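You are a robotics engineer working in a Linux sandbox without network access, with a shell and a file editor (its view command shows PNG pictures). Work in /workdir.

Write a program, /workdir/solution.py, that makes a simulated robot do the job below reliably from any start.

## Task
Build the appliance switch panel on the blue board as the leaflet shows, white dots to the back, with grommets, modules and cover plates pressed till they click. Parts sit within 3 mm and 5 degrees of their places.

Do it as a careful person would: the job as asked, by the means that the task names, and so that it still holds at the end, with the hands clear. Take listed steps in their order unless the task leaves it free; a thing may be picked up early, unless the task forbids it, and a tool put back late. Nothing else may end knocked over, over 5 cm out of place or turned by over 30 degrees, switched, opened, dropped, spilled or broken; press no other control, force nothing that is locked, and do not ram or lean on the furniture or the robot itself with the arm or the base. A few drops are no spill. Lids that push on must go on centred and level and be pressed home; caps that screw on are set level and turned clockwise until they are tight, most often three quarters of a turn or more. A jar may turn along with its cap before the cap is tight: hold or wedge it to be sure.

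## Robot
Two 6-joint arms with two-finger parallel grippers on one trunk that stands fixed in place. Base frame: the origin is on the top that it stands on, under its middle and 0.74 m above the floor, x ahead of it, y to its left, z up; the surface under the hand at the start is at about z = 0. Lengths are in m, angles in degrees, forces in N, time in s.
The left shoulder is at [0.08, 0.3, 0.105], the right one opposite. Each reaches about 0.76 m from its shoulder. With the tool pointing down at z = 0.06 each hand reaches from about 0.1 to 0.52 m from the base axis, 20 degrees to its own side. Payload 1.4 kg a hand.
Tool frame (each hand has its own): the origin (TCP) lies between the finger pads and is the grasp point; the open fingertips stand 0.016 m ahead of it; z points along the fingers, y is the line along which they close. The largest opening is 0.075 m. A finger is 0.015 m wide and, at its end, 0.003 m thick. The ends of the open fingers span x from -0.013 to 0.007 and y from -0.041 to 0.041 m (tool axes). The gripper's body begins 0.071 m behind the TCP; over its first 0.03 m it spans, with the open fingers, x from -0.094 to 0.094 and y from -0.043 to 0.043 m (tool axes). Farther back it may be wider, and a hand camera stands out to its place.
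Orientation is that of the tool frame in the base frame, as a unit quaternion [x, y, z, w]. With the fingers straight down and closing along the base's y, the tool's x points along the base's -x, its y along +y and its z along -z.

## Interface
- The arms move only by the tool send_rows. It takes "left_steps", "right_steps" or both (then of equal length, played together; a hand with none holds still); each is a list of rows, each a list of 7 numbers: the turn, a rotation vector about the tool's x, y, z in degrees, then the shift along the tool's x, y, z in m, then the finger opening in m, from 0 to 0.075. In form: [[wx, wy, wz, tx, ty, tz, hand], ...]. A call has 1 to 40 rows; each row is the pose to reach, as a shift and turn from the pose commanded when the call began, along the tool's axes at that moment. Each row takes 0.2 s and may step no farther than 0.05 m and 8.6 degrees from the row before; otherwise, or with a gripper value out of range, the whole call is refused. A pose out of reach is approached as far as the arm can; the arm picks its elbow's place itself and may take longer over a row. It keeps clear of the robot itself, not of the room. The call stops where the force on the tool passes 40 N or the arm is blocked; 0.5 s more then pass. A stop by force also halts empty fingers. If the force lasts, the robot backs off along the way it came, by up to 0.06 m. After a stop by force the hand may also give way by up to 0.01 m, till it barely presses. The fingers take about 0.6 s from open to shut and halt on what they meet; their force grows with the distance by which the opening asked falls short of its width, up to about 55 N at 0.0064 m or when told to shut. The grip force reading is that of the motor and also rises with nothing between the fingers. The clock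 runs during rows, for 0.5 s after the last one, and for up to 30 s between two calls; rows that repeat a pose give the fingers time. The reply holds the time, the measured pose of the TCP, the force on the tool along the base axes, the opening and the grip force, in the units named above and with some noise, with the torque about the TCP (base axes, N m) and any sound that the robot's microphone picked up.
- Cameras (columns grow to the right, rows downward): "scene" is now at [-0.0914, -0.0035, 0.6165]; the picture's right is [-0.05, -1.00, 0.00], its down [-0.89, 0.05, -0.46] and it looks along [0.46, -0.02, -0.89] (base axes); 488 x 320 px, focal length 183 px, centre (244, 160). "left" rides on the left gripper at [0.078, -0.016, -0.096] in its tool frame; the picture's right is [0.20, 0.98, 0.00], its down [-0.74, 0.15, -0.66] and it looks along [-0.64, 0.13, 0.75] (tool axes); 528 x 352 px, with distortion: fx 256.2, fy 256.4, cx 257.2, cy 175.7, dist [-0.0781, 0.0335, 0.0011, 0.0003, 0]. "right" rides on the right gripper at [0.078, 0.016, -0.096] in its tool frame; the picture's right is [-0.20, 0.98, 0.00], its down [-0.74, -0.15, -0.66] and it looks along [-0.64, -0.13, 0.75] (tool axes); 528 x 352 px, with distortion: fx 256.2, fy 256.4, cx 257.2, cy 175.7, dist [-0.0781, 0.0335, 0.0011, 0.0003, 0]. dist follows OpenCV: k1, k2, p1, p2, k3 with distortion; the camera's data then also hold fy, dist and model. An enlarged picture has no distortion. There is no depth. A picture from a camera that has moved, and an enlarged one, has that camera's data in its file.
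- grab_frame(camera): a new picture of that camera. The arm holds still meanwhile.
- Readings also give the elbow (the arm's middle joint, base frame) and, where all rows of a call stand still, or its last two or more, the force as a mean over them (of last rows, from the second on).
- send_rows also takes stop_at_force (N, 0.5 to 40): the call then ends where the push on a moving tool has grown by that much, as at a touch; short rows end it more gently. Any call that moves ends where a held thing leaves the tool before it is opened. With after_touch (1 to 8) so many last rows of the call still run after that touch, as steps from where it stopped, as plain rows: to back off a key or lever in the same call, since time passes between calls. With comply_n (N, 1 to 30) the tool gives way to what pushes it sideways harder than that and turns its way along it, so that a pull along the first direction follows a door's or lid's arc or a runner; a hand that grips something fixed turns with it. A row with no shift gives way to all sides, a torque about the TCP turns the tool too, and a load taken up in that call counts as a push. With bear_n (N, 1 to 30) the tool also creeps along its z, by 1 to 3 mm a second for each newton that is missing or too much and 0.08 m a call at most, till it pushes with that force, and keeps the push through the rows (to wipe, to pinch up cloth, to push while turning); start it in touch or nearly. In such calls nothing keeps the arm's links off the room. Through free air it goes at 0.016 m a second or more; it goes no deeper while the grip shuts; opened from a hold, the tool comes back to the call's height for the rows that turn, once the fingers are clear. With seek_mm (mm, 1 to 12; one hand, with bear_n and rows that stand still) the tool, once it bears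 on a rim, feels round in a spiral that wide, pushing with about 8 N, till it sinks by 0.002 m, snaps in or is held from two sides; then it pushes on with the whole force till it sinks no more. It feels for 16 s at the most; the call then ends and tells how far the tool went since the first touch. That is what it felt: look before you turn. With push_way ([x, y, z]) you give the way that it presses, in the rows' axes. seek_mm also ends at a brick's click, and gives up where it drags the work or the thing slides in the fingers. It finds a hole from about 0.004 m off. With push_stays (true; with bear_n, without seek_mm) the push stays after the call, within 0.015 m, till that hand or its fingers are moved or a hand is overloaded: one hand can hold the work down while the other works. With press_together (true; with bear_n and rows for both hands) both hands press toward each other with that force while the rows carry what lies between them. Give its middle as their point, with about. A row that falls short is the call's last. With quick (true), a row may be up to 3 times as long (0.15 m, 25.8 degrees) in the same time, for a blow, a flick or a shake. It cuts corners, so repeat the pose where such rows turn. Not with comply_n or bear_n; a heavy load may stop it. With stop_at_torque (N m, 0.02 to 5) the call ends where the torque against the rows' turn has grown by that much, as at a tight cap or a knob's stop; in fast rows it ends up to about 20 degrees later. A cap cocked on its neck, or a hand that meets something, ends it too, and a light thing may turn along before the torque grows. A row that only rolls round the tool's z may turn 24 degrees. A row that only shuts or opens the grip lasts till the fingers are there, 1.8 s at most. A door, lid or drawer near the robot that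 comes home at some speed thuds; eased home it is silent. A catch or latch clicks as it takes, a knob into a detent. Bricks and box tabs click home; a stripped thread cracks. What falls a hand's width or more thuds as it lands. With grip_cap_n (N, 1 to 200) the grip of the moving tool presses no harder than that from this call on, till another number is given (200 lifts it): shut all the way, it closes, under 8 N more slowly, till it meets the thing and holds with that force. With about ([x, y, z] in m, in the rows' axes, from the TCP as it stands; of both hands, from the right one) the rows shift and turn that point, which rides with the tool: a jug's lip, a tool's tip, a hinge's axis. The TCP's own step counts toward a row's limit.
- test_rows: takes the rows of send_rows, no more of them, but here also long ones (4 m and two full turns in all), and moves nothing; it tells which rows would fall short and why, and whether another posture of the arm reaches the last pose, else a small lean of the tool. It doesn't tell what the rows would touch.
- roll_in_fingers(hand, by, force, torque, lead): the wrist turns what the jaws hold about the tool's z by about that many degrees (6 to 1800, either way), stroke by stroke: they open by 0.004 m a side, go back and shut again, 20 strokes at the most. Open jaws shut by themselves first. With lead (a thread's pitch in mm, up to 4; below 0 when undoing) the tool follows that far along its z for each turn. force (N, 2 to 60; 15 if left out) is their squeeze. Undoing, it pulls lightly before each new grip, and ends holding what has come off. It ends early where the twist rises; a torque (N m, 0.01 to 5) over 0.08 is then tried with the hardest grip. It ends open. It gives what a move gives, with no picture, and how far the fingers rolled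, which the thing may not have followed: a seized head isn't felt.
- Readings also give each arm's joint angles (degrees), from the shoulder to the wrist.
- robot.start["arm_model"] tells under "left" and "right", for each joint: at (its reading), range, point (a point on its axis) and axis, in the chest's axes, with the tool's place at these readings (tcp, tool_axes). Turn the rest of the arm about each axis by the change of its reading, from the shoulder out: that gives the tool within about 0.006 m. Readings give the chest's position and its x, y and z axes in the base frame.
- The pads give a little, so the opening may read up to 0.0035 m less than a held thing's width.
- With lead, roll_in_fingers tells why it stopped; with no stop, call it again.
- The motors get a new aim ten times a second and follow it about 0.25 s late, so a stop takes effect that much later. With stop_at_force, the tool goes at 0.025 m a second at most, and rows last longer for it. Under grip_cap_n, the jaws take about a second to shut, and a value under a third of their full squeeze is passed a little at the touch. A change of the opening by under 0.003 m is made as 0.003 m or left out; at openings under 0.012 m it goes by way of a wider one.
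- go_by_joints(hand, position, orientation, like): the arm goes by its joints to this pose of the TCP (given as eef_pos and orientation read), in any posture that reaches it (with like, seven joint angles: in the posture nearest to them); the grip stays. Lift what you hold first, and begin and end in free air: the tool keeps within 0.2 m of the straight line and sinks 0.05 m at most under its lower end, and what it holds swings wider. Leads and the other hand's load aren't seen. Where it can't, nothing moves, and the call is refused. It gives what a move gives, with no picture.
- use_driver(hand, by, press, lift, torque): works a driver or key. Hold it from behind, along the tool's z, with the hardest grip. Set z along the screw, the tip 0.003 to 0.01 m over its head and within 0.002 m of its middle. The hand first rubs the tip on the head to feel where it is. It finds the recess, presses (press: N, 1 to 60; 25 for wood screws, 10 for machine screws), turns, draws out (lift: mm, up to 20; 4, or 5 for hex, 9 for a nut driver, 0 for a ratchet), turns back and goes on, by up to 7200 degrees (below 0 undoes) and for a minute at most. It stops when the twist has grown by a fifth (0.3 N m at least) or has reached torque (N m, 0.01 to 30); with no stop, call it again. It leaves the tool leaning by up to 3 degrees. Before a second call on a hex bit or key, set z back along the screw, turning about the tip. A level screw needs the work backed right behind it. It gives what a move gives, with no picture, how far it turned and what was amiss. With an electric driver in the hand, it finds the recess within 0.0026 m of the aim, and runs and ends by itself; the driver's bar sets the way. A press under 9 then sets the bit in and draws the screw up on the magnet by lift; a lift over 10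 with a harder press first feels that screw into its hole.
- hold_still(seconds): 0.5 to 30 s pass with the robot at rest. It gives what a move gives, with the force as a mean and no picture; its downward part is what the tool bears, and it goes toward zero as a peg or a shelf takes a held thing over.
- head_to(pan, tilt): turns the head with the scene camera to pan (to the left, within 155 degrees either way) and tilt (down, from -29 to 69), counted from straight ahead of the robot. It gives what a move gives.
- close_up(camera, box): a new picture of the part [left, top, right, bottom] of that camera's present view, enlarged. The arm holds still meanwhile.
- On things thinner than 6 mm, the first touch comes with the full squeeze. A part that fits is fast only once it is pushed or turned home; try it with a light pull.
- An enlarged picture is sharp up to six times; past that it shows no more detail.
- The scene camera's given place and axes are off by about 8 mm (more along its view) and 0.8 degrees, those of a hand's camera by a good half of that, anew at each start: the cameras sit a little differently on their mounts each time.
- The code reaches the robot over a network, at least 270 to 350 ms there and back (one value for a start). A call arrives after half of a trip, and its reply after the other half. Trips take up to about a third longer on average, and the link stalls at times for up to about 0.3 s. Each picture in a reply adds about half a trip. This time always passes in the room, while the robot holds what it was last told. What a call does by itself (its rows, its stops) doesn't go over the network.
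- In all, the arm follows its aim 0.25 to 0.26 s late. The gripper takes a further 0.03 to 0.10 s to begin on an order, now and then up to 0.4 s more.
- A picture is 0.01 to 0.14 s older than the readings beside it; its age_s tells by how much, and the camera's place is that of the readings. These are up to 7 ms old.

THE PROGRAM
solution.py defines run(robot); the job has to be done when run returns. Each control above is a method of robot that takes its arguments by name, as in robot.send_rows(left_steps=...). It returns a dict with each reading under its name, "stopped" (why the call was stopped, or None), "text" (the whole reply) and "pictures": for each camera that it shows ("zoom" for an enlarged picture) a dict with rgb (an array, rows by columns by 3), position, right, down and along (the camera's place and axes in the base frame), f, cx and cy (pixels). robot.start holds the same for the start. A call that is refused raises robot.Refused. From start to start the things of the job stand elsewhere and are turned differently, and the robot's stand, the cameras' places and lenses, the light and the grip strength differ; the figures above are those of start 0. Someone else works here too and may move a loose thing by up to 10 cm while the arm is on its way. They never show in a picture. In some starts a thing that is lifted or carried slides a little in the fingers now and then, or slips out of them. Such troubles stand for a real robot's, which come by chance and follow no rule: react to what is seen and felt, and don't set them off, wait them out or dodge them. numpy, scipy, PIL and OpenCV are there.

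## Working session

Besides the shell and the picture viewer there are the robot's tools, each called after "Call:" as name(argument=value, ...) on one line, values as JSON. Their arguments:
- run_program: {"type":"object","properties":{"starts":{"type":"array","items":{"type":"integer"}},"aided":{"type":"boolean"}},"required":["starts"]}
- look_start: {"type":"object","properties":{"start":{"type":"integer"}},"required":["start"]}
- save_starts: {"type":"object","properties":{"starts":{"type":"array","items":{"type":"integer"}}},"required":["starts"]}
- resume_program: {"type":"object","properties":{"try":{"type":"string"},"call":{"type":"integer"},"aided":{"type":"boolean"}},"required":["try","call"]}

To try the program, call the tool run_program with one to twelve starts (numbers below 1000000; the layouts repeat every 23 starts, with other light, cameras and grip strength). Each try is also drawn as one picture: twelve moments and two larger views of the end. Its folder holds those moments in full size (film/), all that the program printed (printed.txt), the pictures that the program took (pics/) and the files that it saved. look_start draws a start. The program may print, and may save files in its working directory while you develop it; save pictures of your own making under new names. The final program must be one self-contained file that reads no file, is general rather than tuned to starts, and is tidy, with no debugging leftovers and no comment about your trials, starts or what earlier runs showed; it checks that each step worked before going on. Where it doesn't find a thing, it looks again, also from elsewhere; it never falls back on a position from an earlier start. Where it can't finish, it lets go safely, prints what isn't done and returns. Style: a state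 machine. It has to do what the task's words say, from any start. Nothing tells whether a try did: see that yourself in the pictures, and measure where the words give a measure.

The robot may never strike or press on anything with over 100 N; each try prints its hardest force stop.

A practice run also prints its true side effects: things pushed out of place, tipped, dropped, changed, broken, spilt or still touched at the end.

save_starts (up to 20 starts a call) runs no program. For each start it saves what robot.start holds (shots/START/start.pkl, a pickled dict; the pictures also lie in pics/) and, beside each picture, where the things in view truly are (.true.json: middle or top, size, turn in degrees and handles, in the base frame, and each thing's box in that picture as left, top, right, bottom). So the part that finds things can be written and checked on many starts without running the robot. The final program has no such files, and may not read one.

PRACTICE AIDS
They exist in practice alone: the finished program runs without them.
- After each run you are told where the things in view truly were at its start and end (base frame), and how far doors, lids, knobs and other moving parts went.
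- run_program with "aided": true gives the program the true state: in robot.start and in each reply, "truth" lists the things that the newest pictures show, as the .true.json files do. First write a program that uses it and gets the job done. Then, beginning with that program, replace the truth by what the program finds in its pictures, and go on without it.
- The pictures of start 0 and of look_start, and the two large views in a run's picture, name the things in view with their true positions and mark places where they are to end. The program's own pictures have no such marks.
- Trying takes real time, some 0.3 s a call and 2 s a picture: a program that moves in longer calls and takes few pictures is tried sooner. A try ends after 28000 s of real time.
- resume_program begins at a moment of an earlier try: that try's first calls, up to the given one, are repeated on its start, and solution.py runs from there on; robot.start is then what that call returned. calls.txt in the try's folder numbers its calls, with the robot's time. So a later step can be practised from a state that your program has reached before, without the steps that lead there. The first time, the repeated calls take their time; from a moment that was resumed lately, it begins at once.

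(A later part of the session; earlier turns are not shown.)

```bash
cd /workdir; ls; ls src dev; wc -l src/*; cat src/00_head* src/80_job*
```

```text
cache
dev
mont.py
pics
runs
shots
solution.py
src
src_v1
src_v2
src_v3
src_v4
src_v5
src_v6
start0
dev:
D4.pkl
__pycache__
ba.py
ba2.py
ba3.py
brief.py
build.py
cal1.py
cal4.pkl
cal5.py
cal5_011_start1.pkl
cal5_011_start13.pkl
cal5_011_start4.pkl
cal6.py
core.py
core_old.py
cover.py
cover2.py
db.py
db2.py
db3.py
dbg.py
dd.py
drop.py
drop2.py
e1.py
e2.py
e3.py
e4.py
ed.py
ev.py
fing.py
fr1.py
h1.py
h2.py
h3.py
h4.py
kin0.py
lay.py
leaf.py
leaf2.py
lg.py
mod0.py
mot0.py
mot1.py
opt.py
ov.py
pr.py
pw.py
r1.py
rec.py
rp.py
selfD.pkl
selfan.py
selfan2.py
selfmap.py
selfmap2.py
sh.py
show.py
stiff.py
sup.py
t1.py
t10.py
t11.py
t12.py
t13.py
t14.py
t15.py
t16.py
t17.py
t18.py
t19.py
t2.py
t3.py
t4.py
t5.py
t6.py
t7.py
t8.py
t9.py
trace.py
truth.py
vis0.py
x1.py

src:
00_head.py
10_geometry.py
20_shapes.py
25_parts.py
30_vision.py
35_fallen.py
40_belief.py
50_arm.py
60_world.py
70_planner.py
80_job.py
   24 src/00_head.py
   82 src/10_geometry.py
  184 src/20_shapes.py
   67 src/25_parts.py
  207 src/30_vision.py
  239 src/35_fallen.py
   72 src/40_belief.py
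  288 src/50_arm.py
  199 src/60_world.py
  265 src/70_planner.py
  403 src/80_job.py
 2030 total
"""Builds the appliance switch panel on the blue board.

The hand camera finds the board and the parts by their edges. One Kalman filter
holds their poses together with the errors of the arm and its camera. A state
machine (Job) takes each part in the leaflet's order, lines it up over its place
by sight, presses it home and checks that it sits.

Lengths are in mm and angles in radians, unless a name or a function says degrees.
A pose is a 4 x 4 matrix; a twist is a rotation vector followed by a shift.
"""
import itertools
import re
from collections import namedtuple
from contextlib import suppress
from enum import Enum, auto
from functools import cache

import cv2
import numpy as np
from scipy import sparse
from scipy.spatial import ConvexHull
from scipy.spatial.transform import Rotation

DEG = np.pi / 180
# ---------------------------------------------------------------- job

# Joint readings, in degrees, from which the hand camera looks down on the table.
LOOKOUTS = np.radians([(-10, -25, 110, 70, 50, 90), (-45, 5, 85, 85, 50, 90), (-55, -20, 110, 85, 50, 90),
                       (10, -20, 110, 85, 50, 90), (30, 20, 65, 80, 50, 90), (35, 5, 85, 80, 50, 90),
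                       (-15, 5, 80, 78, 60, 90), (-80, -10, 100, 85, 50, 90),
                       (-15, -5, 95, 80, 130, -90), (55, -20, 110, 85, 130, -90)])
PARKED = np.radians((-50, -30, 110, 75, 90, 0))
TRIES = 30              # for each step of the leaflet
PRESSES = (6, 10, 14, 18, 22, 26, 30, 34, 37, 42, 48)       # N
DITHER = ((0, 0), (0, 0.7), (0, -0.7), (0.7, 0), (-0.7, 0))     # of the aim, after a part has jammed
IN_HAND, SEATED = spread(1.5, 2, 1.2, 1), spread(0.4, 0.7, 0.6, 0.4)
ROUGH, FINE, LINED_UP = spread(1.5, 1.5, 1.5, 4), spread(1, 1, 1, 0.8), spread(0.6, 0.6, 0.6, 1.8)
AS_PLANNED, HOME = spread(3, 4, 3, 1.8), spread(3.5, 3.5, 2.2, 1.8)


class State(Enum):
    PREPARE = auto()
    SEARCH = auto()
    CHOOSE = auto()
    HUNT = auto()
    SWAP = auto()
    APPROACH = auto()
    GRASP = auto()
    CARRY = auto()
    SET_DOWN = auto()
    ALIGN = auto()
    INSERT = auto()
    PRESS = auto()
    RELEASE = auto()
    CHECK = auto()
    RECOVER = auto()
    GIVE_UP = auto()
    LET_GO = auto()
    FINISH = auto()
    END = auto()


# All other states go on to RECOVER.
AFTER_SETBACK = {State.GIVE_UP: State.LET_GO, State.LET_GO: State.FINISH, State.FINISH: State.END}


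class Job:
    """The state machine. Each state is a method that gives the next state or raises a Setback.

    The right arm, the fitter, builds the panel; the left one hands on what is out of its reach.
    """

    def __init__(self, robot):
        self.robot, self.belief = robot, Belief()
        self.fitter, self.helper = (Arm(robot, side, self.belief) for side in ('right', 'left'))
        self.world = World(self.belief, self.fitter)
        self.board = self.world.board
        self.fitted = []        # the parts of the steps that are done
        self.part = self.plan = None
        self.tries = self.misses = self.jams = self.blocks = 0

    def run(self, state=State.PREPARE):
        while state is not State.END:
            try:
                state = getattr(self, state.name.lower())()
            except (Setback, self.robot.Refused) as setback:
                print(f'{state.name}: {setback}')
                self.count(state, setback)
                state = AFTER_SETBACK.get(state, State.RECOVER)
        for step in LEAFLET[len(self.fitted):]:
            print(f'Not done: the {step.colour} {step.kind.name} in the {"back" if step.y == BACK else "front"} box.')

    def count(self, state, setback):
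        """Counts a setback, so that the next try differs.

        A part that is missed twice may have fallen; after twice more it is looked for afresh.
        """
        self.blocks += isinstance(setback, NoWay)
        self.jams += state in (State.INSERT, State.PRESS)
        if state in (State.APPROACH, State.GRASP):
            self.misses += 1
            if self.misses % 2 == 0 and self.load is None:
                self.part.lose()
                self.part.fallen = self.part.seen = self.misses % 4 > 0

    # What the states share.

    @property
    def arm(self):
        return self.world.arm

    @property
    def other_arm(self):
        return self.helper if self.arm is self.fitter else self.fitter

    @property
    def planner(self):
        return Planner(self.arm, self.world, self.blocks)

    @property
    def step(self):
        return LEAFLET[len(self.fitted)]

    @property
    def load(self):
        """The part in hand, if any."""
        return self.part if self.part is not None and self.part.parent is self.arm.hand else None

    @property
    def present_grip(self):
        return self.plan.grip._replace(hold=inv(self.part.offset))

    @property
    def held_as_planned(self):
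        return within(off(self.present_grip.hold, self.plan.grip.hold), AS_PLANNED)

    @property
    def clicked(self):
        return self.arm.sounds[-1:] in (['snap'], ['click'])

    @property
    def host(self):
        """What the part of this step fits into, and that thing's own seat on the board."""
        step = self.step
        for done, part in reversed(list(zip(LEAFLET, self.fitted))):
            if done.y == step.y and done.kind is step.kind.host and (done.kind is YOKE or done.x == step.x):
                return part, seat_of(done)
        return self.board, np.eye(4)

    @property
    def target(self):
        """Where the part in hand is to end."""
        host, seat = self.host
        return host.pose @ inv(seat) @ self.plan.goal if self.plan.on_board else self.plan.goal

    def hand_at(self, height):
        """The hand's pose that holds the part this high over its target."""
        place = raised(self.target, height) @ shift(*DITHER[self.jams % len(DITHER)])
        return self.arm.attainable(place @ inv(self.part.offset))

    def go(self, goal, opening=0.0):
        """Takes the hand up, across and down; the fingers go to this opening once they are up."""
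        arm, pace = self.arm, 35 if self.load is None else 20
        up, onward = self.planner.route(goal, opening, self.load)
        arm.travel(up, pace)
        arm.asked = opening
        arm.travel(onward, pace)

    def withdraw(self, goal):
        """Draws the hand off to this pose. False if it is held back each time."""
        goal = self.arm.attainable(goal)
        return any(self.arm.reach(goal, ROUGH) for _ in range(3))

    def lookouts(self, points):
        """The lookouts, those first that face these points."""
        def aside(lookout):
            back = inv(self.arm.linkage.truly(lookout)[0] @ self.arm.camera.offset)
            rays = [apply(back, point) for point in points]
            return min((-ray[2] / norm(ray) for ray in rays), default=0)
        return sorted(LOOKOUTS + np.radians([4, 3, -2, -2, 0, 6]) * np.sin(2 * self.tries), key=aside)

    def survey(self, lookout):
        self.go(lookout)
        if self.load is None and not self.arm.calibrated:
            self.arm.calibrate()
        self.world.discover()

    def sightings(self, poses):
        """The leads to the fallen part from one new place after another; those that face the first pose come first."""
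        points = [apply(pose, self.part.kind.shape.middle) for pose in poses[:1]]
        stops = [stop for point in points for stop in self.planner.vantages(point)] + self.lookouts(points)
        for stop in stops:
            if np.abs(stop - self.arm.joints).max() > 20 * DEG:
                with suppress(NoWay):
                    self.go(stop)
                    yield Hunt(self.world, self.part).best(poses)

    def watch(self):
        """Looks at the part and at its place, and gives its twist from there."""
        part, world, host = self.part, self.world, self.host[0]
        around = apply(self.target, rectangle(*2 * part.kind.shape.extent + 40, part.kind.entry - part.kind.seat))
        view = self.arm.snap(np.r_[part.corners, around])
        world.confirm(view, self.board)
        if host is not self.board:
            world.track(view, host, SEATED)
        world.confirm(view, part)
        return off(part.pose, self.target)

    # The states.

    def prepare(self):
        for arm, posture in ((self.helper, PARKED), (self.fitter, LOOKOUTS[0])):
            arm.travel([np.r_[arm.joints[0], posture[1:]], posture])
        return State.SEARCH

    def search(self):
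        """Looks from one place after another till nothing is missing; with a part in hand, only for the board."""
        wanted = self.world.missing(None if self.load is None else BOARD)
        for lookout in self.lookouts([thing.middle for thing in wanted if thing.seen]):
            if all(thing.found for thing in wanted):
                break
            with suppress(NoWay):
                self.survey(lookout)
        return State.CHOOSE

    def choose(self):
        """Picks the part for the next step, the arm, the grip and where to take it."""
        if len(self.fitted) == len(LEAFLET):
            return State.FINISH
        self.tries += 1
        if self.tries > TRIES:
            return State.GIVE_UP
        if not self.board.found:
            raise Setback('the board is not to be found')
        step, fitter = self.step, Planner(self.fitter, self.world)
        if self.load is not None:
            grips, take_anew = [self.present_grip], self.jams % 4 == 3
            plan = None if take_anew else self.planner.plan(self.part, grips, seat_of(step), fitter)
            plan = plan or self.planner.righting(self.part, grips, fitter)
            if plan is None:
                raise Setback(f'there is no place for the {self.part}')
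            self.plan = plan
            return State.CARRY
        parts = [thing for thing in self.world.things
                 if thing not in self.fitted and thing.kind is step.kind and thing.colour == step.colour]
        parts = [part for part in parts if part.fallen or part.parent is self.board] or parts
        for arm in (self.arm, self.other_arm):
            planner = Planner(arm, self.world, self.blocks)
            for part in sorted(parts, key=lambda part: norm(part.pose[:3, 3] - arm.linkage.base)):
                plan = part.found and planner.plan(part, rotated(planner.grips(part), self.misses), seat_of(step), fitter)
                if plan:
                    self.part, self.plan = part, plan
                    return State.APPROACH if arm is self.arm else State.SWAP
        self.part = min(parts, key=lambda part: part.found)
        return State.HUNT if self.arm is self.fitter else State.SWAP

    def hunt(self):
        """Looks for a part that may have fallen, near by and then all round, till two views agree on how it lies."""
        part = self.part
        part.lose()
        for least in (CLEAR, FAINT):
            for first in self.sightings([part.pose] if part.seen else []):
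                if first and first[0].score > least:
                    for second in itertools.islice(self.sightings([lead.pose for lead in first]), 2):
                        pairs = [pair for pair in itertools.product(first, second) if agree(part.kind.shape, *pair)]
                        if pairs:
                            self.world.reclaim(part, max(pairs, key=lambda pair: pair[0].score + pair[1].score)[1])
                            return State.SEARCH
        part.fallen = False
        self.tries += TRIES // 4
        raise Setback(f'the {part} is not to be found')

    def swap(self):
        """Parks one arm and brings out the other."""
        self.go(PARKED)
        self.world.arm = self.other_arm
        self.survey(self.lookouts([self.part.middle])[0])
        return State.SEARCH

    def approach(self):
        """Brings the open fingers round the part, looking at it on the way."""
        arm, part, grip = self.arm, self.part, self.plan.grip
        planned = part.pose
        self.go(arm.linkage.lifted(backed(planned @ grip.hold, HOVER), 20), grip.opening)
        for distance, limits in ((HOVER, ROUGH), (0, FINE), (0, FINE)):
            self.world.confirm(arm.snap(part.corners), part)
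            if not within(off(part.pose, planned), spread(8, 8, 10, 10)):
                return State.CHOOSE
            goal = backed(part.pose @ grip.hold, distance)
            if not arm.reach(goal, limits) and not within(off(arm.hand.pose, goal), 3.5 * limits):
                raise Setback(f'the fingers meet something at the {part}')
        return State.GRASP

    def grasp(self):
        """Shuts the fingers, lifts the part a little and sees how it is held."""
        arm, part, grip = self.arm, self.part, self.plan.grip
        arm.grip(0)
        least, most = (-9, 7) if part.fallen else (-5, 2.5)
        if not least < arm.opening - grip.width < most:
            arm.grip(grip.opening)
            raise Setback(f'the fingers have missed the {part}')
        offset = inv(arm.hand.pose) @ part.pose
        part.attach(arm.hand, shift(y=inv(grip.hold)[1, 3] - offset[1, 3]) @ offset, IN_HAND)
        if not arm.reach(arm.attainable(arm.linkage.lifted(arm.hand.pose, 10)), ROUGH):
            raise Setback(f'the {part} does not come up')
        self.world.confirm(arm.snap(part.corners), part)
        return State.CARRY if self.held_as_planned else State.CHOOSE

    def carry(self):
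        kind = self.part.kind
        self.go(self.hand_at(kind.hover - kind.seat if self.plan.on_board else 15))
        return State.ALIGN if self.plan.on_board else State.SET_DOWN

    def set_down(self):
        """Lowers the part on to the table and lets go of it."""
        arm, part = self.arm, self.part
        part.found = self.world.look(part)
        for height in np.arange(-1, max(off(part.pose, self.target)[5] - 5, 7), 7)[::-1]:
            if not arm.reach(self.hand_at(height), LINED_UP, pace=3):
                break
        arm.push()
        arm.grip(self.plan.grip.opening)
        if part.fallen or tilt(part.pose) > 10:
            part.lose()
        else:
            part.put_down(spread(0.2, 3, 2, 0.3))
        self.withdraw(backed(arm.hand.pose, HOVER))
        return State.SEARCH if arm is self.fitter else State.SWAP

    def align(self):
        """Lines the part up, by sight, just over where it starts to fit."""
        kind = self.part.kind
        entry = kind.entry - kind.seat
        self.belief.loosen(self.board.slot, spread(0.05, 0.3, 0.7, 0.1))
        self.belief.loosen(self.part.slot, IN_HAND / 4)
        self.arm.sounds.clear()
        self.watch()
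        for height, limits in ((entry + 12, ROUGH), (entry + 4, LINED_UP)):
            for _ in range(3):
                if not self.held_as_planned:
                    return State.CHOOSE
                if not self.arm.reach(self.hand_at(height), limits, pace=4):
                    raise Setback(f'the {self.part} does not get over its place')
                self.watch()
                if within(off(self.arm.hand.pose, self.hand_at(height)), 1.4 * limits):
                    break
        return State.INSERT

    def insert(self):
        """Lowers the part into its place till it rests there."""
        kind = self.part.kind
        entry = kind.entry - kind.seat
        for height in np.linspace(entry - 3, 0.5, int(entry / 8) + 2):
            if not self.arm.reach(self.hand_at(height), spread(1.2, 1.2, 0.7, 2), pace=2):
                break
        self.arm.push(3, self.part.pose[:3, 3])
        if not within(self.watch(), spread(5, 5, 2.5, 4.5)):
            raise Setback(f'the {self.part} has jammed')
        return State.PRESS

    def press(self):
        """Presses the part home: lightly, or harder and harder if it has to click."""
        point, clicks = self.part.pose[:3, 3], self.part.kind.clicks
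        for force in PRESSES if clicks else PRESSES[:1]:
            if self.clicked or not self.arm.push(force, point):
                break
        self.arm.push(4, point)
        if clicks and not self.clicked:
            raise Setback(f'the {self.part} does not click')
        return State.RELEASE

    def release(self):
        """Lets go of the part in its place and draws the fingers off it."""
        arm, part = self.arm, self.part
        arm.grip(max(arm.opening + 1, self.plan.grip.width) + 4)
        part.attach(self.board, inv(self.board.pose) @ self.target, SEATED)
        self.belief.loosen(arm.hand.slot, JOLTED)
        self.withdraw(raised(arm.hand.pose, max(BOX_RIM - part.kind.seat, 0) + 14))
        return State.CHECK

    def check(self):
        """A part is home if its click has held, or else if it is seen there. If not, it is taken again."""
        part = self.part
        if self.clicked if part.kind.clicks else within(self.watch(), HOME):
            self.fitted.append(part)
            self.tries = self.misses = self.jams = self.blocks = 0
        else:
            print(f'CHECK: the {part} is not home')
        return State.CHOOSE

    def recover(self):
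        """Lets up and finds out whether the part is still in hand."""
        self.tries += 1
        if self.load is not None and self.arm.opening < 0.6 * self.plan.grip.width - 2:
            print(f'RECOVER: the {self.part} has slipped out')
            self.part.lose()
        if self.tries > TRIES:
            return State.GIVE_UP
        self.arm.push()
        return State.SWAP if self.arm is self.helper and self.load is None else State.SEARCH

    def give_up(self):
        """Takes what is in hand to a free place, if it can."""
        plan = self.load and self.planner.righting(self.part, [self.present_grip], self.planner)
        if plan:
            self.plan = plan
            self.carry()
        return State.LET_GO

    def let_go(self):
        """Puts what is in hand straight down."""
        if self.load is not None:
            self.plan = Plan(self.present_grip, raised(self.part.pose, -self.part.corners[:, 2].min()), False)
            self.set_down()
        return State.FINISH

    def finish(self):
        self.go(PARKED)
        return State.END


def seat_of(step):
    return shift(step.x, step.y, step.kind.seat)


def run(robot):
    Job(robot).run()
```

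```bash
cd /workdir; cat src/60_world* src/70_planner*
```

```text
# ---------------------------------------------------------------- world

AREA = np.array([[50.0, -640.0], [600.0, 280.0]])       # the part of the table that is searched
ON_TABLE = spread(0.2, 20, 40, 0.3)
ANYHOW = spread(20, 20, 40, 40)
NUDGED, SLID = spread(0, 6, 5, 0), spread(7, 4, 4, 4)
JOLTED = spread(0.5, 0.5, 1.5, 1.5)         # how far the hand may have moved unknown to its joints


class Thing(Body):
    """The board or a part. It rides on the table, the hand or the board."""

    def __init__(self, belief, kind, colour):
        super().__init__(belief, None, np.eye(4), np.zeros(6))
        self.kind, self.colour = kind, colour
        self.seen = False       # it has a pose, if only an old one
        self.found = False      # it was there at the last look
        self.fallen = False     # it may lie any way up, or on other things

    def __str__(self):
        return f'{self.colour} {self.kind.name}'

    @property
    def corners(self):
        return apply(self.pose, self.kind.shape.corners)

    @property
    def middle(self):
        return apply(self.pose, self.kind.shape.middle)

    @property
    def placed(self):
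        """Whether its pose is known, and that of the thing it rides on."""
        return self.found and (not isinstance(self.parent, Thing) or self.parent.placed)

    @property
    def slack(self):
        """How far it may have moved since the last look."""
        return NUDGED if self.parent is None and not self.fallen else SLID

    def put_down(self, deviations):
        """Takes it as standing on the table, under where it is."""
        self.attach(None, shift(*self.middle[:2]) @ turn(z=heading(self.pose)), deviations)

    def lose(self):
        """Takes it as fallen somewhere near."""
        self.put_down(ON_TABLE)
        self.found, self.fallen = False, True


class World:
    """Finds the things with the arm's camera and keeps track of them."""

    def __init__(self, belief, arm):
        self.belief, self.arm = belief, arm
        self.board = Thing(belief, BOARD, 'slate')
        self.stand = Thing(belief, STAND, 'white')
        self.things = [self.board, self.stand] + [Thing(belief, step.kind, step.colour) for step in LEAFLET]

    def scene(self, but=None):
        """All that may hide a thing from the camera."""
        back = inv(self.arm.camera.pose)
        things = [(thing.kind.shape, back @ thing.pose) for thing in self.things
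                  if thing.placed and thing is not but and (but is None or thing.parent is not but)]
        return [(hand_shape(round(self.arm.opening)), inv(self.arm.camera.offset)), *things]

    def built(self, thing):
        """A thing's shape with the parts that ride on it."""
        shape = Shape().add(thing.kind.shape, np.eye(4))
        for part in self.things:
            if part.found and part.parent is thing:
                shape.add(part.kind.shape, part.offset)
        return shape

    def fit(self, view, thing, slack=np.zeros(6)):
        pose, _, cov = thing.seen_from(self.arm.camera)
        return view.match(self.built(thing), pose, cov + np.diag(slack ** 2), self.scene(thing))

    def track(self, view, thing, slack):
        """Corrects a thing's pose from a picture. False if it isn't within the slack of where it was."""
        match, wider = self.fit(view, thing), self.fit(view, thing, slack + JOLTED)
        moved = wider.support > match.support + 0.05
        if max(match.support, wider.support * moved) < thing.kind.to_keep:
            return False
        if moved:
            self.belief.loosen(thing.slot, slack)
            self.belief.loosen(self.arm.hand.slot, JOLTED)
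        thing.observe(self.arm.camera, wider if moved else match)
        return True

    def look(self, thing):
        return self.track(self.arm.snap(thing.corners), thing, thing.slack)

    def confirm(self, view, thing):
        """As track; if that fails it takes a second, wider picture, and then gives the thing up as lost."""
        thing.found = self.track(view, thing, thing.slack) or self.track(self.arm.snap(), thing, 2 * thing.slack)
        if not thing.found:
            raise Setback(f'the {thing} is not where it was')

    def review(self, view):
        """Checks that the loose things in this picture are still where they were."""
        for thing in self.things:
            if thing.found and thing.parent is None and not thing.fallen:
                match = self.fit(view, thing)
                if thing is self.stand:
                    thing.found = match.share < 0.25 or match.support > STAND.to_keep
                elif match.share > 0.8 and match.support < 0.6:
                    thing.found = self.look(thing)
                elif match.share > 0.5 and match.support > 0.6:
                    thing.observe(self.arm.camera, match)

    def discover(self):
        """Looks for the missing things from where the arm stands."""
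        view = self.arm.snap()
        self.review(view)
        for kind in KINDS:
            for pose in self.candidates(view, kind) if self.missing(kind) else ():
                if self.missing(kind) and not self.taken(kind, pose):
                    self.identify(kind, pose)
            if self.board.found and not self.stand.found:
                self.find_stand(view)

    def find_stand(self, view):
        """Looks for the leaflet behind the board, so that the hand can keep off it."""
        back, cov = inv(self.arm.camera.pose), np.diag(spread(0.5, 4, 14, 2) ** 2)
        x, y = self.board.pose[:2, 3]
        seeds = [shift(x + ahead, y + aside) @ turn(z=-90) for ahead in range(140, 320, 25) for aside in range(-160, 121, 28)]
        matches = [view.match(STAND.shape, back @ seed, cov, self.scene()) for seed in seeds]
        match = max(matches, key=lambda match: match.support * (match.share > 0.23))
        if match.support > STAND.to_find and match.share > 0.23:
            self.adopt(self.stand, match)

    def adopt(self, thing, match):
        """Takes a match for a thing that stands on the table."""
        thing.parent, thing.offset = None, self.arm.camera.pose @ match.pose
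        thing.put_down(ON_TABLE)
        thing.observe(self.arm.camera, match._replace(cov=match.cov + np.diag(spread(1, 0.3, 2, 2) ** 2) * (thing is self.stand)))
        thing.seen = thing.found = True

    def reclaim(self, part, lead):
        """Takes a lead for how a fallen part lies; it is no longer fallen if it stands on the table and shows its face."""
        camera = self.arm.camera
        part.attach(None, lead.pose, ANYHOW)
        part.observe(camera, lead.match._replace(cov=lead.match.cov + np.diag(spread(2, 2, 2, 2) ** 2)))
        part.fallen = np.abs(part.corners - part.kind.shape.corners)[:, 2].max() > 6
        if not part.fallen:
            self.identify(part.kind, inv(camera.pose) @ shift(*part.middle[:2]) @ turn(z=heading(part.pose) % 180 - 180))
        part.fallen = not part.found
        part.seen = part.found = True

    def missing(self, kind=None):
        """The things that should stand somewhere on the table."""
        return [thing for thing in self.things if not (thing.found or thing.fallen) and (kind is None or thing.kind is kind)]

    def taken(self, kind, pose):
        """Whether something known already explains what the camera shows there."""
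        eye = self.arm.camera.pose[:3, 3]
        top = apply(self.arm.camera.pose @ pose, np.array([0, 0, kind.top]))
        for thing in self.things:
            if thing.found and thing.parent is None and thing is not self.stand:
                ray = apply(inv(thing.pose), np.linspace(top, top + 0.1 * (eye - top), 8))
                if (np.abs(ray[:, :2]) < thing.kind.shape.extent + 5).all(1).any():
                    return True
        return False

    def candidates(self, view, kind):
        """The poses at which this picture may show a missing thing of this kind, the likeliest first."""
        scene, missing = self.scene(), self.missing(kind)
        slides = (0, -PITCH, PITCH) if kind is YOKE else (0,)       # a yoke's windows look alike
        matches = [view.match(self.built(missing[0]), pose @ shift(x), spotting_cov(kind, pose), scene)
                   for pose in view.spot(self.arm.camera.pose, kind, AREA)
                   if not self.taken(kind, pose) and view.tint(kind, pose, scene) in [thing.colour for thing in missing]
                   for x in slides]
        matches = [match for match in matches if match.support > 0.42 and match.share > 0.5]
        return [match.pose for match in sorted(matches, key=lambda match: -match.support)]

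    def identify(self, kind, pose):
        """Takes a closer look at what may be a missing thing."""
        arm, scene, cov = self.arm, self.scene(), spotting_cov(kind, pose)
        shape = self.built(self.missing(kind)[0])
        view = arm.snap(apply(arm.camera.pose @ pose, 1.2 * shape.corners))
        match = view.match(shape, pose, cov, scene)
        if kind is SWITCH:
            whiteness = [view.colour(apply(match.pose @ turn(z=yaw), DOT)).min() for yaw in (0, 180)]
            if max(whiteness) < 1.25 * min(whiteness):
                return
            match = view.match(shape, match.pose @ turn(z=180 * np.argmax(whiteness)), cov / 4, scene)
        colour, place = view.tint(kind, match.pose, scene), arm.camera.pose @ match.pose
        things = [thing for thing in self.missing(kind) if thing.colour == colour]
        plain = not kind.shape.small or view.plain(apply(match.pose, kind.patch))
        if things and plain and match.support > kind.to_find and match.share > (0.5 if kind is BOARD else 0.75):
            self.adopt(min(things, key=lambda thing: apart(thing.pose, place)[0]), match)


def spotting_cov(kind, pose):
    """How far a thing may be from where the camera has spotted it: most of all along the line of sight."""
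    cov, eye = np.diag(spread(2.5, 4, 1.5 if kind.shape.small else 4, 1.5) ** 2), inv(pose)[:3, 3]
    cov[3:, 3:] += np.outer(eye, eye) * 0.03 ** 2
    return cov
# ---------------------------------------------------------------- planner

# hold: the tool's pose in the part's axes; width: of the part there; opening: of the fingers before and after.
Grip = namedtuple('Grip', 'hold width opening')
# goal: the part's pose on the board, or on the table if it is only put down for a better hold.
Plan = namedtuple('Plan', 'grip goal on_board')
HOVER = 22.0            # how high over its hold the hand takes its last look
LEANS = (0, 6, 12, 18, 24, 30, 36, -10, -20, -30, -37, -44, -50)
STEEPEST = 62           # the most that the hand leans to take a fallen part
MARGINS = ((3, 12), (1.2, 7), (0.2, 4))     # the room round the hand, and how much wider than the part it opens
IN_VIEW = np.array([-25, 0, 150])       # a point of the tool that its camera sees well past the fingers


def hold(kind, side, lean, along=0.0):
    """The tool's pose in a part's axes. At side 0 the camera is on its right; the hand leans that way."""
    tips = shift(along, 0, kind.grip + 6 * abs(np.sin(lean * DEG)))
    return tips @ turn(z=side) @ turn(x=180) @ turn(y=-lean) @ shift(z=-FINGERTIP)


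def holds(kind, easy=False):
    """The ways to hold a standing part, with its width between the fingers, the best first; the easy ones are upright."""
    sides = range(0, 360, 15) if kind is GROMMET else (0, 180, 270, 90) if kind.shape.small else (0, 180)
    ways = itertools.product(sides, LEANS[:2] if easy else LEANS, (0,) if easy or kind.shape.small else (0, 25, 50))
    ways = sorted(ways, key=lambda way: abs(way[1]) + 0.6 * way[2] + 20 * (way[0] % 180 == 90))
    found = [(hold(kind, side, lean, along), kind.waist[0 if side % 180 == 90 else 1]) for side, lean, along in ways]
    if kind.bar and not easy:
        ways = itertools.product(LEANS, (90, 270), (-1, 1))
        found += [(hold(kind, side, lean, end * (kind.waist[0] - kind.bar) / 2), kind.bar) for lean, side, end in ways]
    return found


def handles(kind):
    """The boxes by which a part can be held any way up: for each its pose, with y from finger to finger, and its size."""
    x, y, z = *2 * kind.shape.extent, kind.top
    if kind.shape.small:
        yaws = range(30, 180, 30) if kind is GROMMET else (90,)
        boxes = [(turn(), (x, y, z)), (turn(x=90), (x, z, y))] + [(turn(z=yaw), (y, x, z)) for yaw in yaws]
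    else:
        boxes = [(shift(along), (40, y, z)) for along in (0, -45, 45)]
        boxes += [(shift(end * (x - COVER_WALL) / 2) @ turn(z=90), (y, COVER_WALL, z)) for end in (-1, 1) if kind is COVER]
    return [(raised(pose, z / 2), np.array(size)) for pose, size in boxes]


def odd_holds(kind, pose):
    """As holds, for a part that lies at this pose. The best need little lean to take it and to right it, and bite deep."""
    ways = [(lean_of(grasp) / 2 - 10, grasp, width) for grasp, width in holds(kind)]
    for (box, size), side, angle in itertools.product(handles(kind), (0, 180), range(0, 360, 15)):
        axes = turn(y=angle) @ turn(z=side)
        depth = 0.5 / np.abs(axes[:3, 2] / size).max()      # of the box's middle, along the fingers
        ways += [(cost, box @ axes @ shift(z=bite - depth - FINGERTIP), size[1])
                 for cost, bite in ((0, min(depth + 4, 20)), (12, 10), (30, 5))]
    left_over = 90 * (tilt(pose) > 125)         # what lies on its head is first turned on its side
    ways.sort(key=lambda way: way[0] + max(lean_of(pose @ way[1]), lean_of(way[1]) - left_over))
    return [(grasp, width) for _, grasp, width in ways if lean_of(pose @ grasp) < STEEPEST]


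def attitudes(shape, grasp):
    """The poses in which a part held so can meet the table: upright, or on a corner with neither finger over the other."""
    for up in [np.array([0, 0, 1])] + [-(grasp @ turn(y=lean))[:3, 2] for lean in range(-75, 76, 15)]:
        corner = shape.corners[np.argmin(shape.corners @ up)]
        yield shift(*corner[:2]) @ inv(facing(up)) @ shift(*-corner)


def lean_of(tool):
    return 180 - tilt(tool)


def outline(shape, z):
    """Points all round a shape, at this height."""
    corners = rectangle(*2 * shape.extent, z)
    return np.concatenate([np.linspace(corners[i - 1], corners[i], 10) for i in range(4)])


def backed(tool, distance):
    return tool @ shift(z=-distance)


def rotated(choices, count):
    """The choices, with so many of the first moved to the end."""
    choices = iter(choices)
    first = list(itertools.islice(choices, count))
    return itertools.chain(choices, first)


class Planner:
    """Chooses holds and routes that the arm can reach and that keep clear of things.

    For each way that was blocked, it passes over some of the best places to put a part down.
    """

    def __init__(self, arm, world, blocks=0):
        self.arm, self.world, self.blocks = arm, world, blocks

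    def obstacles(self, but=None):
        """For each thing in the way its shape, the inverse of its pose and the berth to give it."""
        fixed = [(POST, np.eye(4), 0), (ARM_FOOT, shift(*-self.arm.linkage.base), 0)]
        return fixed + [(thing.kind.shape, inv(thing.pose), 10 * (thing.kind is STAND))
                        for thing in self.world.things if thing.seen and thing is not but]

    @staticmethod
    def clearance(pose, spheres, obstacles, floor=-3):
        points, radii = apply(pose, spheres[:, :3]), spheres[:, 3]
        gap = (points[:, 2] - radii).min() - floor
        for shape, back, berth in obstacles:
            local = apply(back, points)
            near = np.abs(local[:, :2]).max(1) - radii < shape.extent.max() + berth + 20
            if near.any():
                gap = min(gap, (shape.distance(local[near]) - radii[near]).min() - berth)
        return gap

    def reaches(self, tool, before, opening, obstacles, room):
        """Whether the hand can come straight to this pose from the one before, with this much room."""
        if any(self.arm.linkage.solve(pose, margin=4) is None for pose in (before, tool)):
            return False
        spheres = hand_spheres(opening, self.arm.camera.offset)
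        way = (tool + share * (before - tool) for share in np.linspace(0, 1.5, 6))
        clear = all(self.clearance(pose, spheres, obstacles) > room for pose in way)
        return clear and self.spares_itself(tool, before, opening, min(2 + 4 * room, 7))

    def spares_itself(self, tool, before, opening, margin):
        """Whether the arm can get down to these poses and up again, even if they turn out that much closer in."""
        linkage = self.arm.linkage
        way = min(linkage.outward(tool), tool[:3, 3] * (1, 1, 0), key=norm)
        if norm(way) > CLOSE_IN:
            return True
        tool, before = (shift(*-margin * way / norm(way)) @ pose for pose in (tool, before))
        poses = [linkage.lifted(before, rise) for rise in (96, 64, 32, 16, 0)] + [linkage.lifted(tool, rise) for rise in (0, 16, 32)]
        path = [linkage.solve_leaning(pose) for pose in poses]
        if any(joints is None for joints in path):
            return False
        self.try_opening(opening)
        return self.arm.allows(path)

    def try_opening(self, opening):
        """Sets the fingers to this opening, if they are empty and have room."""
        arm = self.arm
        if abs(arm.asked - opening) > 2 and not any(thing.parent is arm.hand for thing in self.world.things):
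            if self.clearance(arm.hand.pose, hand_spheres(opening, arm.camera.offset), self.obstacles()) > 3:
                arm.grip(opening)

    def takes(self, ways, pose, obstacles, margins=MARGINS):
        """The grips, of these ways to hold it, with which a part can be taken from this pose."""
        for (room, spare), (grasp, width) in itertools.product(margins, ways):
            if self.reaches(pose @ grasp, backed(pose @ grasp, HOVER), width + spare, obstacles, room):
                yield Grip(grasp, width, width + spare)

    def grips(self, part):
        """The grips with which a part can be taken from where it is."""
        kind, pose, obstacles = part.kind, part.pose, self.obstacles(part)
        if part.fallen:
            return self.takes(odd_holds(kind, pose), pose, obstacles + [(kind.shape, inv(pose), -2)])
        return self.takes(holds(kind), pose, obstacles)

    def fitting(self, kind, grips, seat, obstacles):
        """A plan that puts a part home with one of these grips, or None."""
        seats = [seat @ turn(z=yaw) for yaw in range(0, 360, 30)] if kind is GROMMET else [seat]
        for grip in grips:
            if grip.width in kind.waist and lean_of(grip.hold) < 21 and -2.3 < apply(grip.hold, TIPS)[2] - kind.grip < 3.5:
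                for goal in sorted(seats, key=lambda goal: abs(heading(goal @ grip.hold))):
                    tool = self.world.board.pose @ goal @ grip.hold
                    if self.reaches(tool, raised(tool, kind.entry - kind.seat + 6), grip.width + 3, obstacles, 0.2):
                        return Plan(grip, goal, True)
        return None

    def free_places(self, part, obstacles, yaws=(-90, -65, -115), room=12):
        """Poses on the table with room round them, the nearest first."""
        rim = np.insert(outline(part.kind.shape, 15), 3, 0, axis=1)
        spots = [part.pose[:2, 3]] + [np.array([x, y]) for x in range(180, 470, 30) for y in range(-480, 130, 30)]
        for x, y in sorted(spots, key=lambda spot: norm(spot - part.pose[:2, 3])):
            for yaw in yaws:
                pose = shift(x, y) @ turn(z=yaw)
                if norm(self.arm.linkage.outward(pose)) > CLOSE_IN and self.clearance(pose, rim, obstacles, floor=-np.inf) > room:
                    yield pose

    def resting(self, grips, places, obstacles):
        """A plan that puts a part down at one of these places with one of these grips, or None.

        Where the part is left on its side, the hand also has to get at it leaning the other way.
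        """
        for grip, pose in itertools.product(grips, places):
            tool = pose @ grip.hold
            ways = [(tool, raised(tool, 16)), (tool, backed(tool, HOVER))]
            if tilt(pose) > 30:
                facing_it = shift(*apply(tool, TIPS)) @ turn(z=180) @ frame(tool[:3, :3]) @ shift(*-TIPS)
                ways.append((facing_it, backed(facing_it, HOVER)))
            if all(self.reaches(*way, grip.opening, obstacles, 1.2) for way in ways):
                return Plan(grip, pose, False)
        return None

    def righting(self, part, grips, fitter):
        """A plan that puts a part down as nearly upright as can be, well within the fitter's reach, or None."""
        def awkward(place):
            return abs(norm(fitter.arm.linkage.outward(place)) - 300) // 40 + 3 * (norm(place[:2, 3]) < CLOSE_IN + 30)

        obstacles, camera = self.obstacles(part), self.arm.camera.offset
        ways = [(tilt(pose) + 2 * rank, grip, pose) for rank, grip in enumerate(itertools.islice(grips, 16))
                for pose in attitudes(part.kind.shape, grip.hold)
                if self.clearance(pose @ grip.hold, hand_spheres(grip.opening, camera), []) > 1.2]
        places = self.free_places(part, obstacles, sorted(range(-240, 91, 30), key=lambda yaw: abs(yaw + 90)), room=20)
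        places = list(rotated(sorted(places, key=awkward)[:400], 50 * self.blocks))
        plans = (self.resting([grip], (place @ pose for place in places), obstacles)
                 for _, grip, pose in sorted(ways, key=lambda way: way[0]))
        return next(filter(None, plans), None)

    def plan(self, part, grips, seat, fitter):
        """Puts a part home with one of these grips, or else down where the fitter's planner finds it easy."""
        if part.fallen:
            return self.righting(part, grips, fitter)
        kind, obstacles = part.kind, self.obstacles(part)
        grips, spare = itertools.tee(grips)
        plan = self.fitting(kind, grips, seat, obstacles) if self.arm is fitter.arm and part.found else None
        grips = list(itertools.islice(spare, 8)) if plan is None else []
        if grips:
            easy = holds(kind, easy=True)
            places = (pose for pose in self.free_places(part, obstacles)
                      if fitter.fitting(kind, fitter.takes(easy, pose, obstacles, MARGINS[:1]), seat, obstacles))
            plan = self.resting(grips, rotated(itertools.islice(places, 30), 5 * self.blocks), obstacles)
        return plan

    def vantages(self, point):
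        """Joint readings from which the camera has a close view of a point, each from another side."""
        linkage, place = self.arm.linkage, shift(*point)
        x, y, _ = linkage.outward(place)
        poses = [place @ turn(z=np.arctan2(y, x) / DEG + side) @ turn(x=180) @ shift(*-IN_VIEW) for side in (90, 270, 180, 135, 225)]
        return [joints for joints in (linkage.solve_leaning(pose, IN_VIEW) for pose in poses) if joints is not None]

    def rising(self, joints, upright):
        """Joint readings that lead up from these: straight up, if that is asked for, and on by the shoulder."""
        linkage = self.arm.linkage
        pose = linkage.truly(joints)[0]
        straight = (linkage.solve_leaning(linkage.lifted(pose, rise)) for rise in range(16, 161, 16) if upright)
        leg = [joints, *itertools.takewhile(lambda higher: higher is not None, straight)]
        return leg + [leg[-1] - (0, back, 0, 0, 0, 0) for back in np.radians([5, 10, 15, 20]) if leg[-1][1] - back > -35 * DEG]

    def route(self, goal, opening, load):
        """The joint readings that lead up, and those that lead across and down to this pose of the hand or these readings."""
        arm, obstacles = self.arm, self.obstacles(load)
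        spheres = hand_spheres(max(arm.opening, opening), arm.camera.offset)
        if load is not None:
            rim = apply(load.offset, np.r_[outline(load.kind.shape, 0), outline(load.kind.shape, load.kind.top)])
            spheres = np.r_[spheres, np.c_[rim, np.zeros(len(rim))]]

        def free(path, room):
            scattered = np.array(path)[np.argsort(np.arange(-1, len(path) - 1) * 0.618 % 1)]
            return all(self.clearance(arm.linkage.truly(joints)[0], spheres, obstacles, floor=30) > room for joints in scattered)

        def ways():
            for rolled, room in itertools.product((0.5, 1, 0), (14, 3)):        # the share of the wrist's roll done by half way
                heights = itertools.product(*([i for i, joints in enumerate(leg) if free([joints], room)] for leg in (ups, downs)))
                for i, j in sorted(heights, key=norm):
                    midway = ups[i] + (downs[j] - ups[i]) * np.r_[[0.5 if rolled == 0.5 else 1 - rolled] * 5, rolled]
                    across = np.r_[steps(ups[i], midway), steps(midway, downs[j])]
                    if free(across, room):
                        yield across, ups[1:i + 1], [midway, *downs[j::-1]]

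        end = goal if goal.ndim == 1 else arm.linkage.solve_leaning(goal)
        ups, downs = self.rising(arm.joints, True), [] if end is None else self.rising(end, goal.ndim > 1)
        for across, up, onward in itertools.islice(ways(), 40):
            if arm.allows(across[::len(across) // 30 + 1]):
                return up, onward
        raise NoWay('there is no free way')


def steps(start, end):
    return np.linspace(start, end, int(np.abs(end - start).max() / (2.5 * DEG)) + 2)
```

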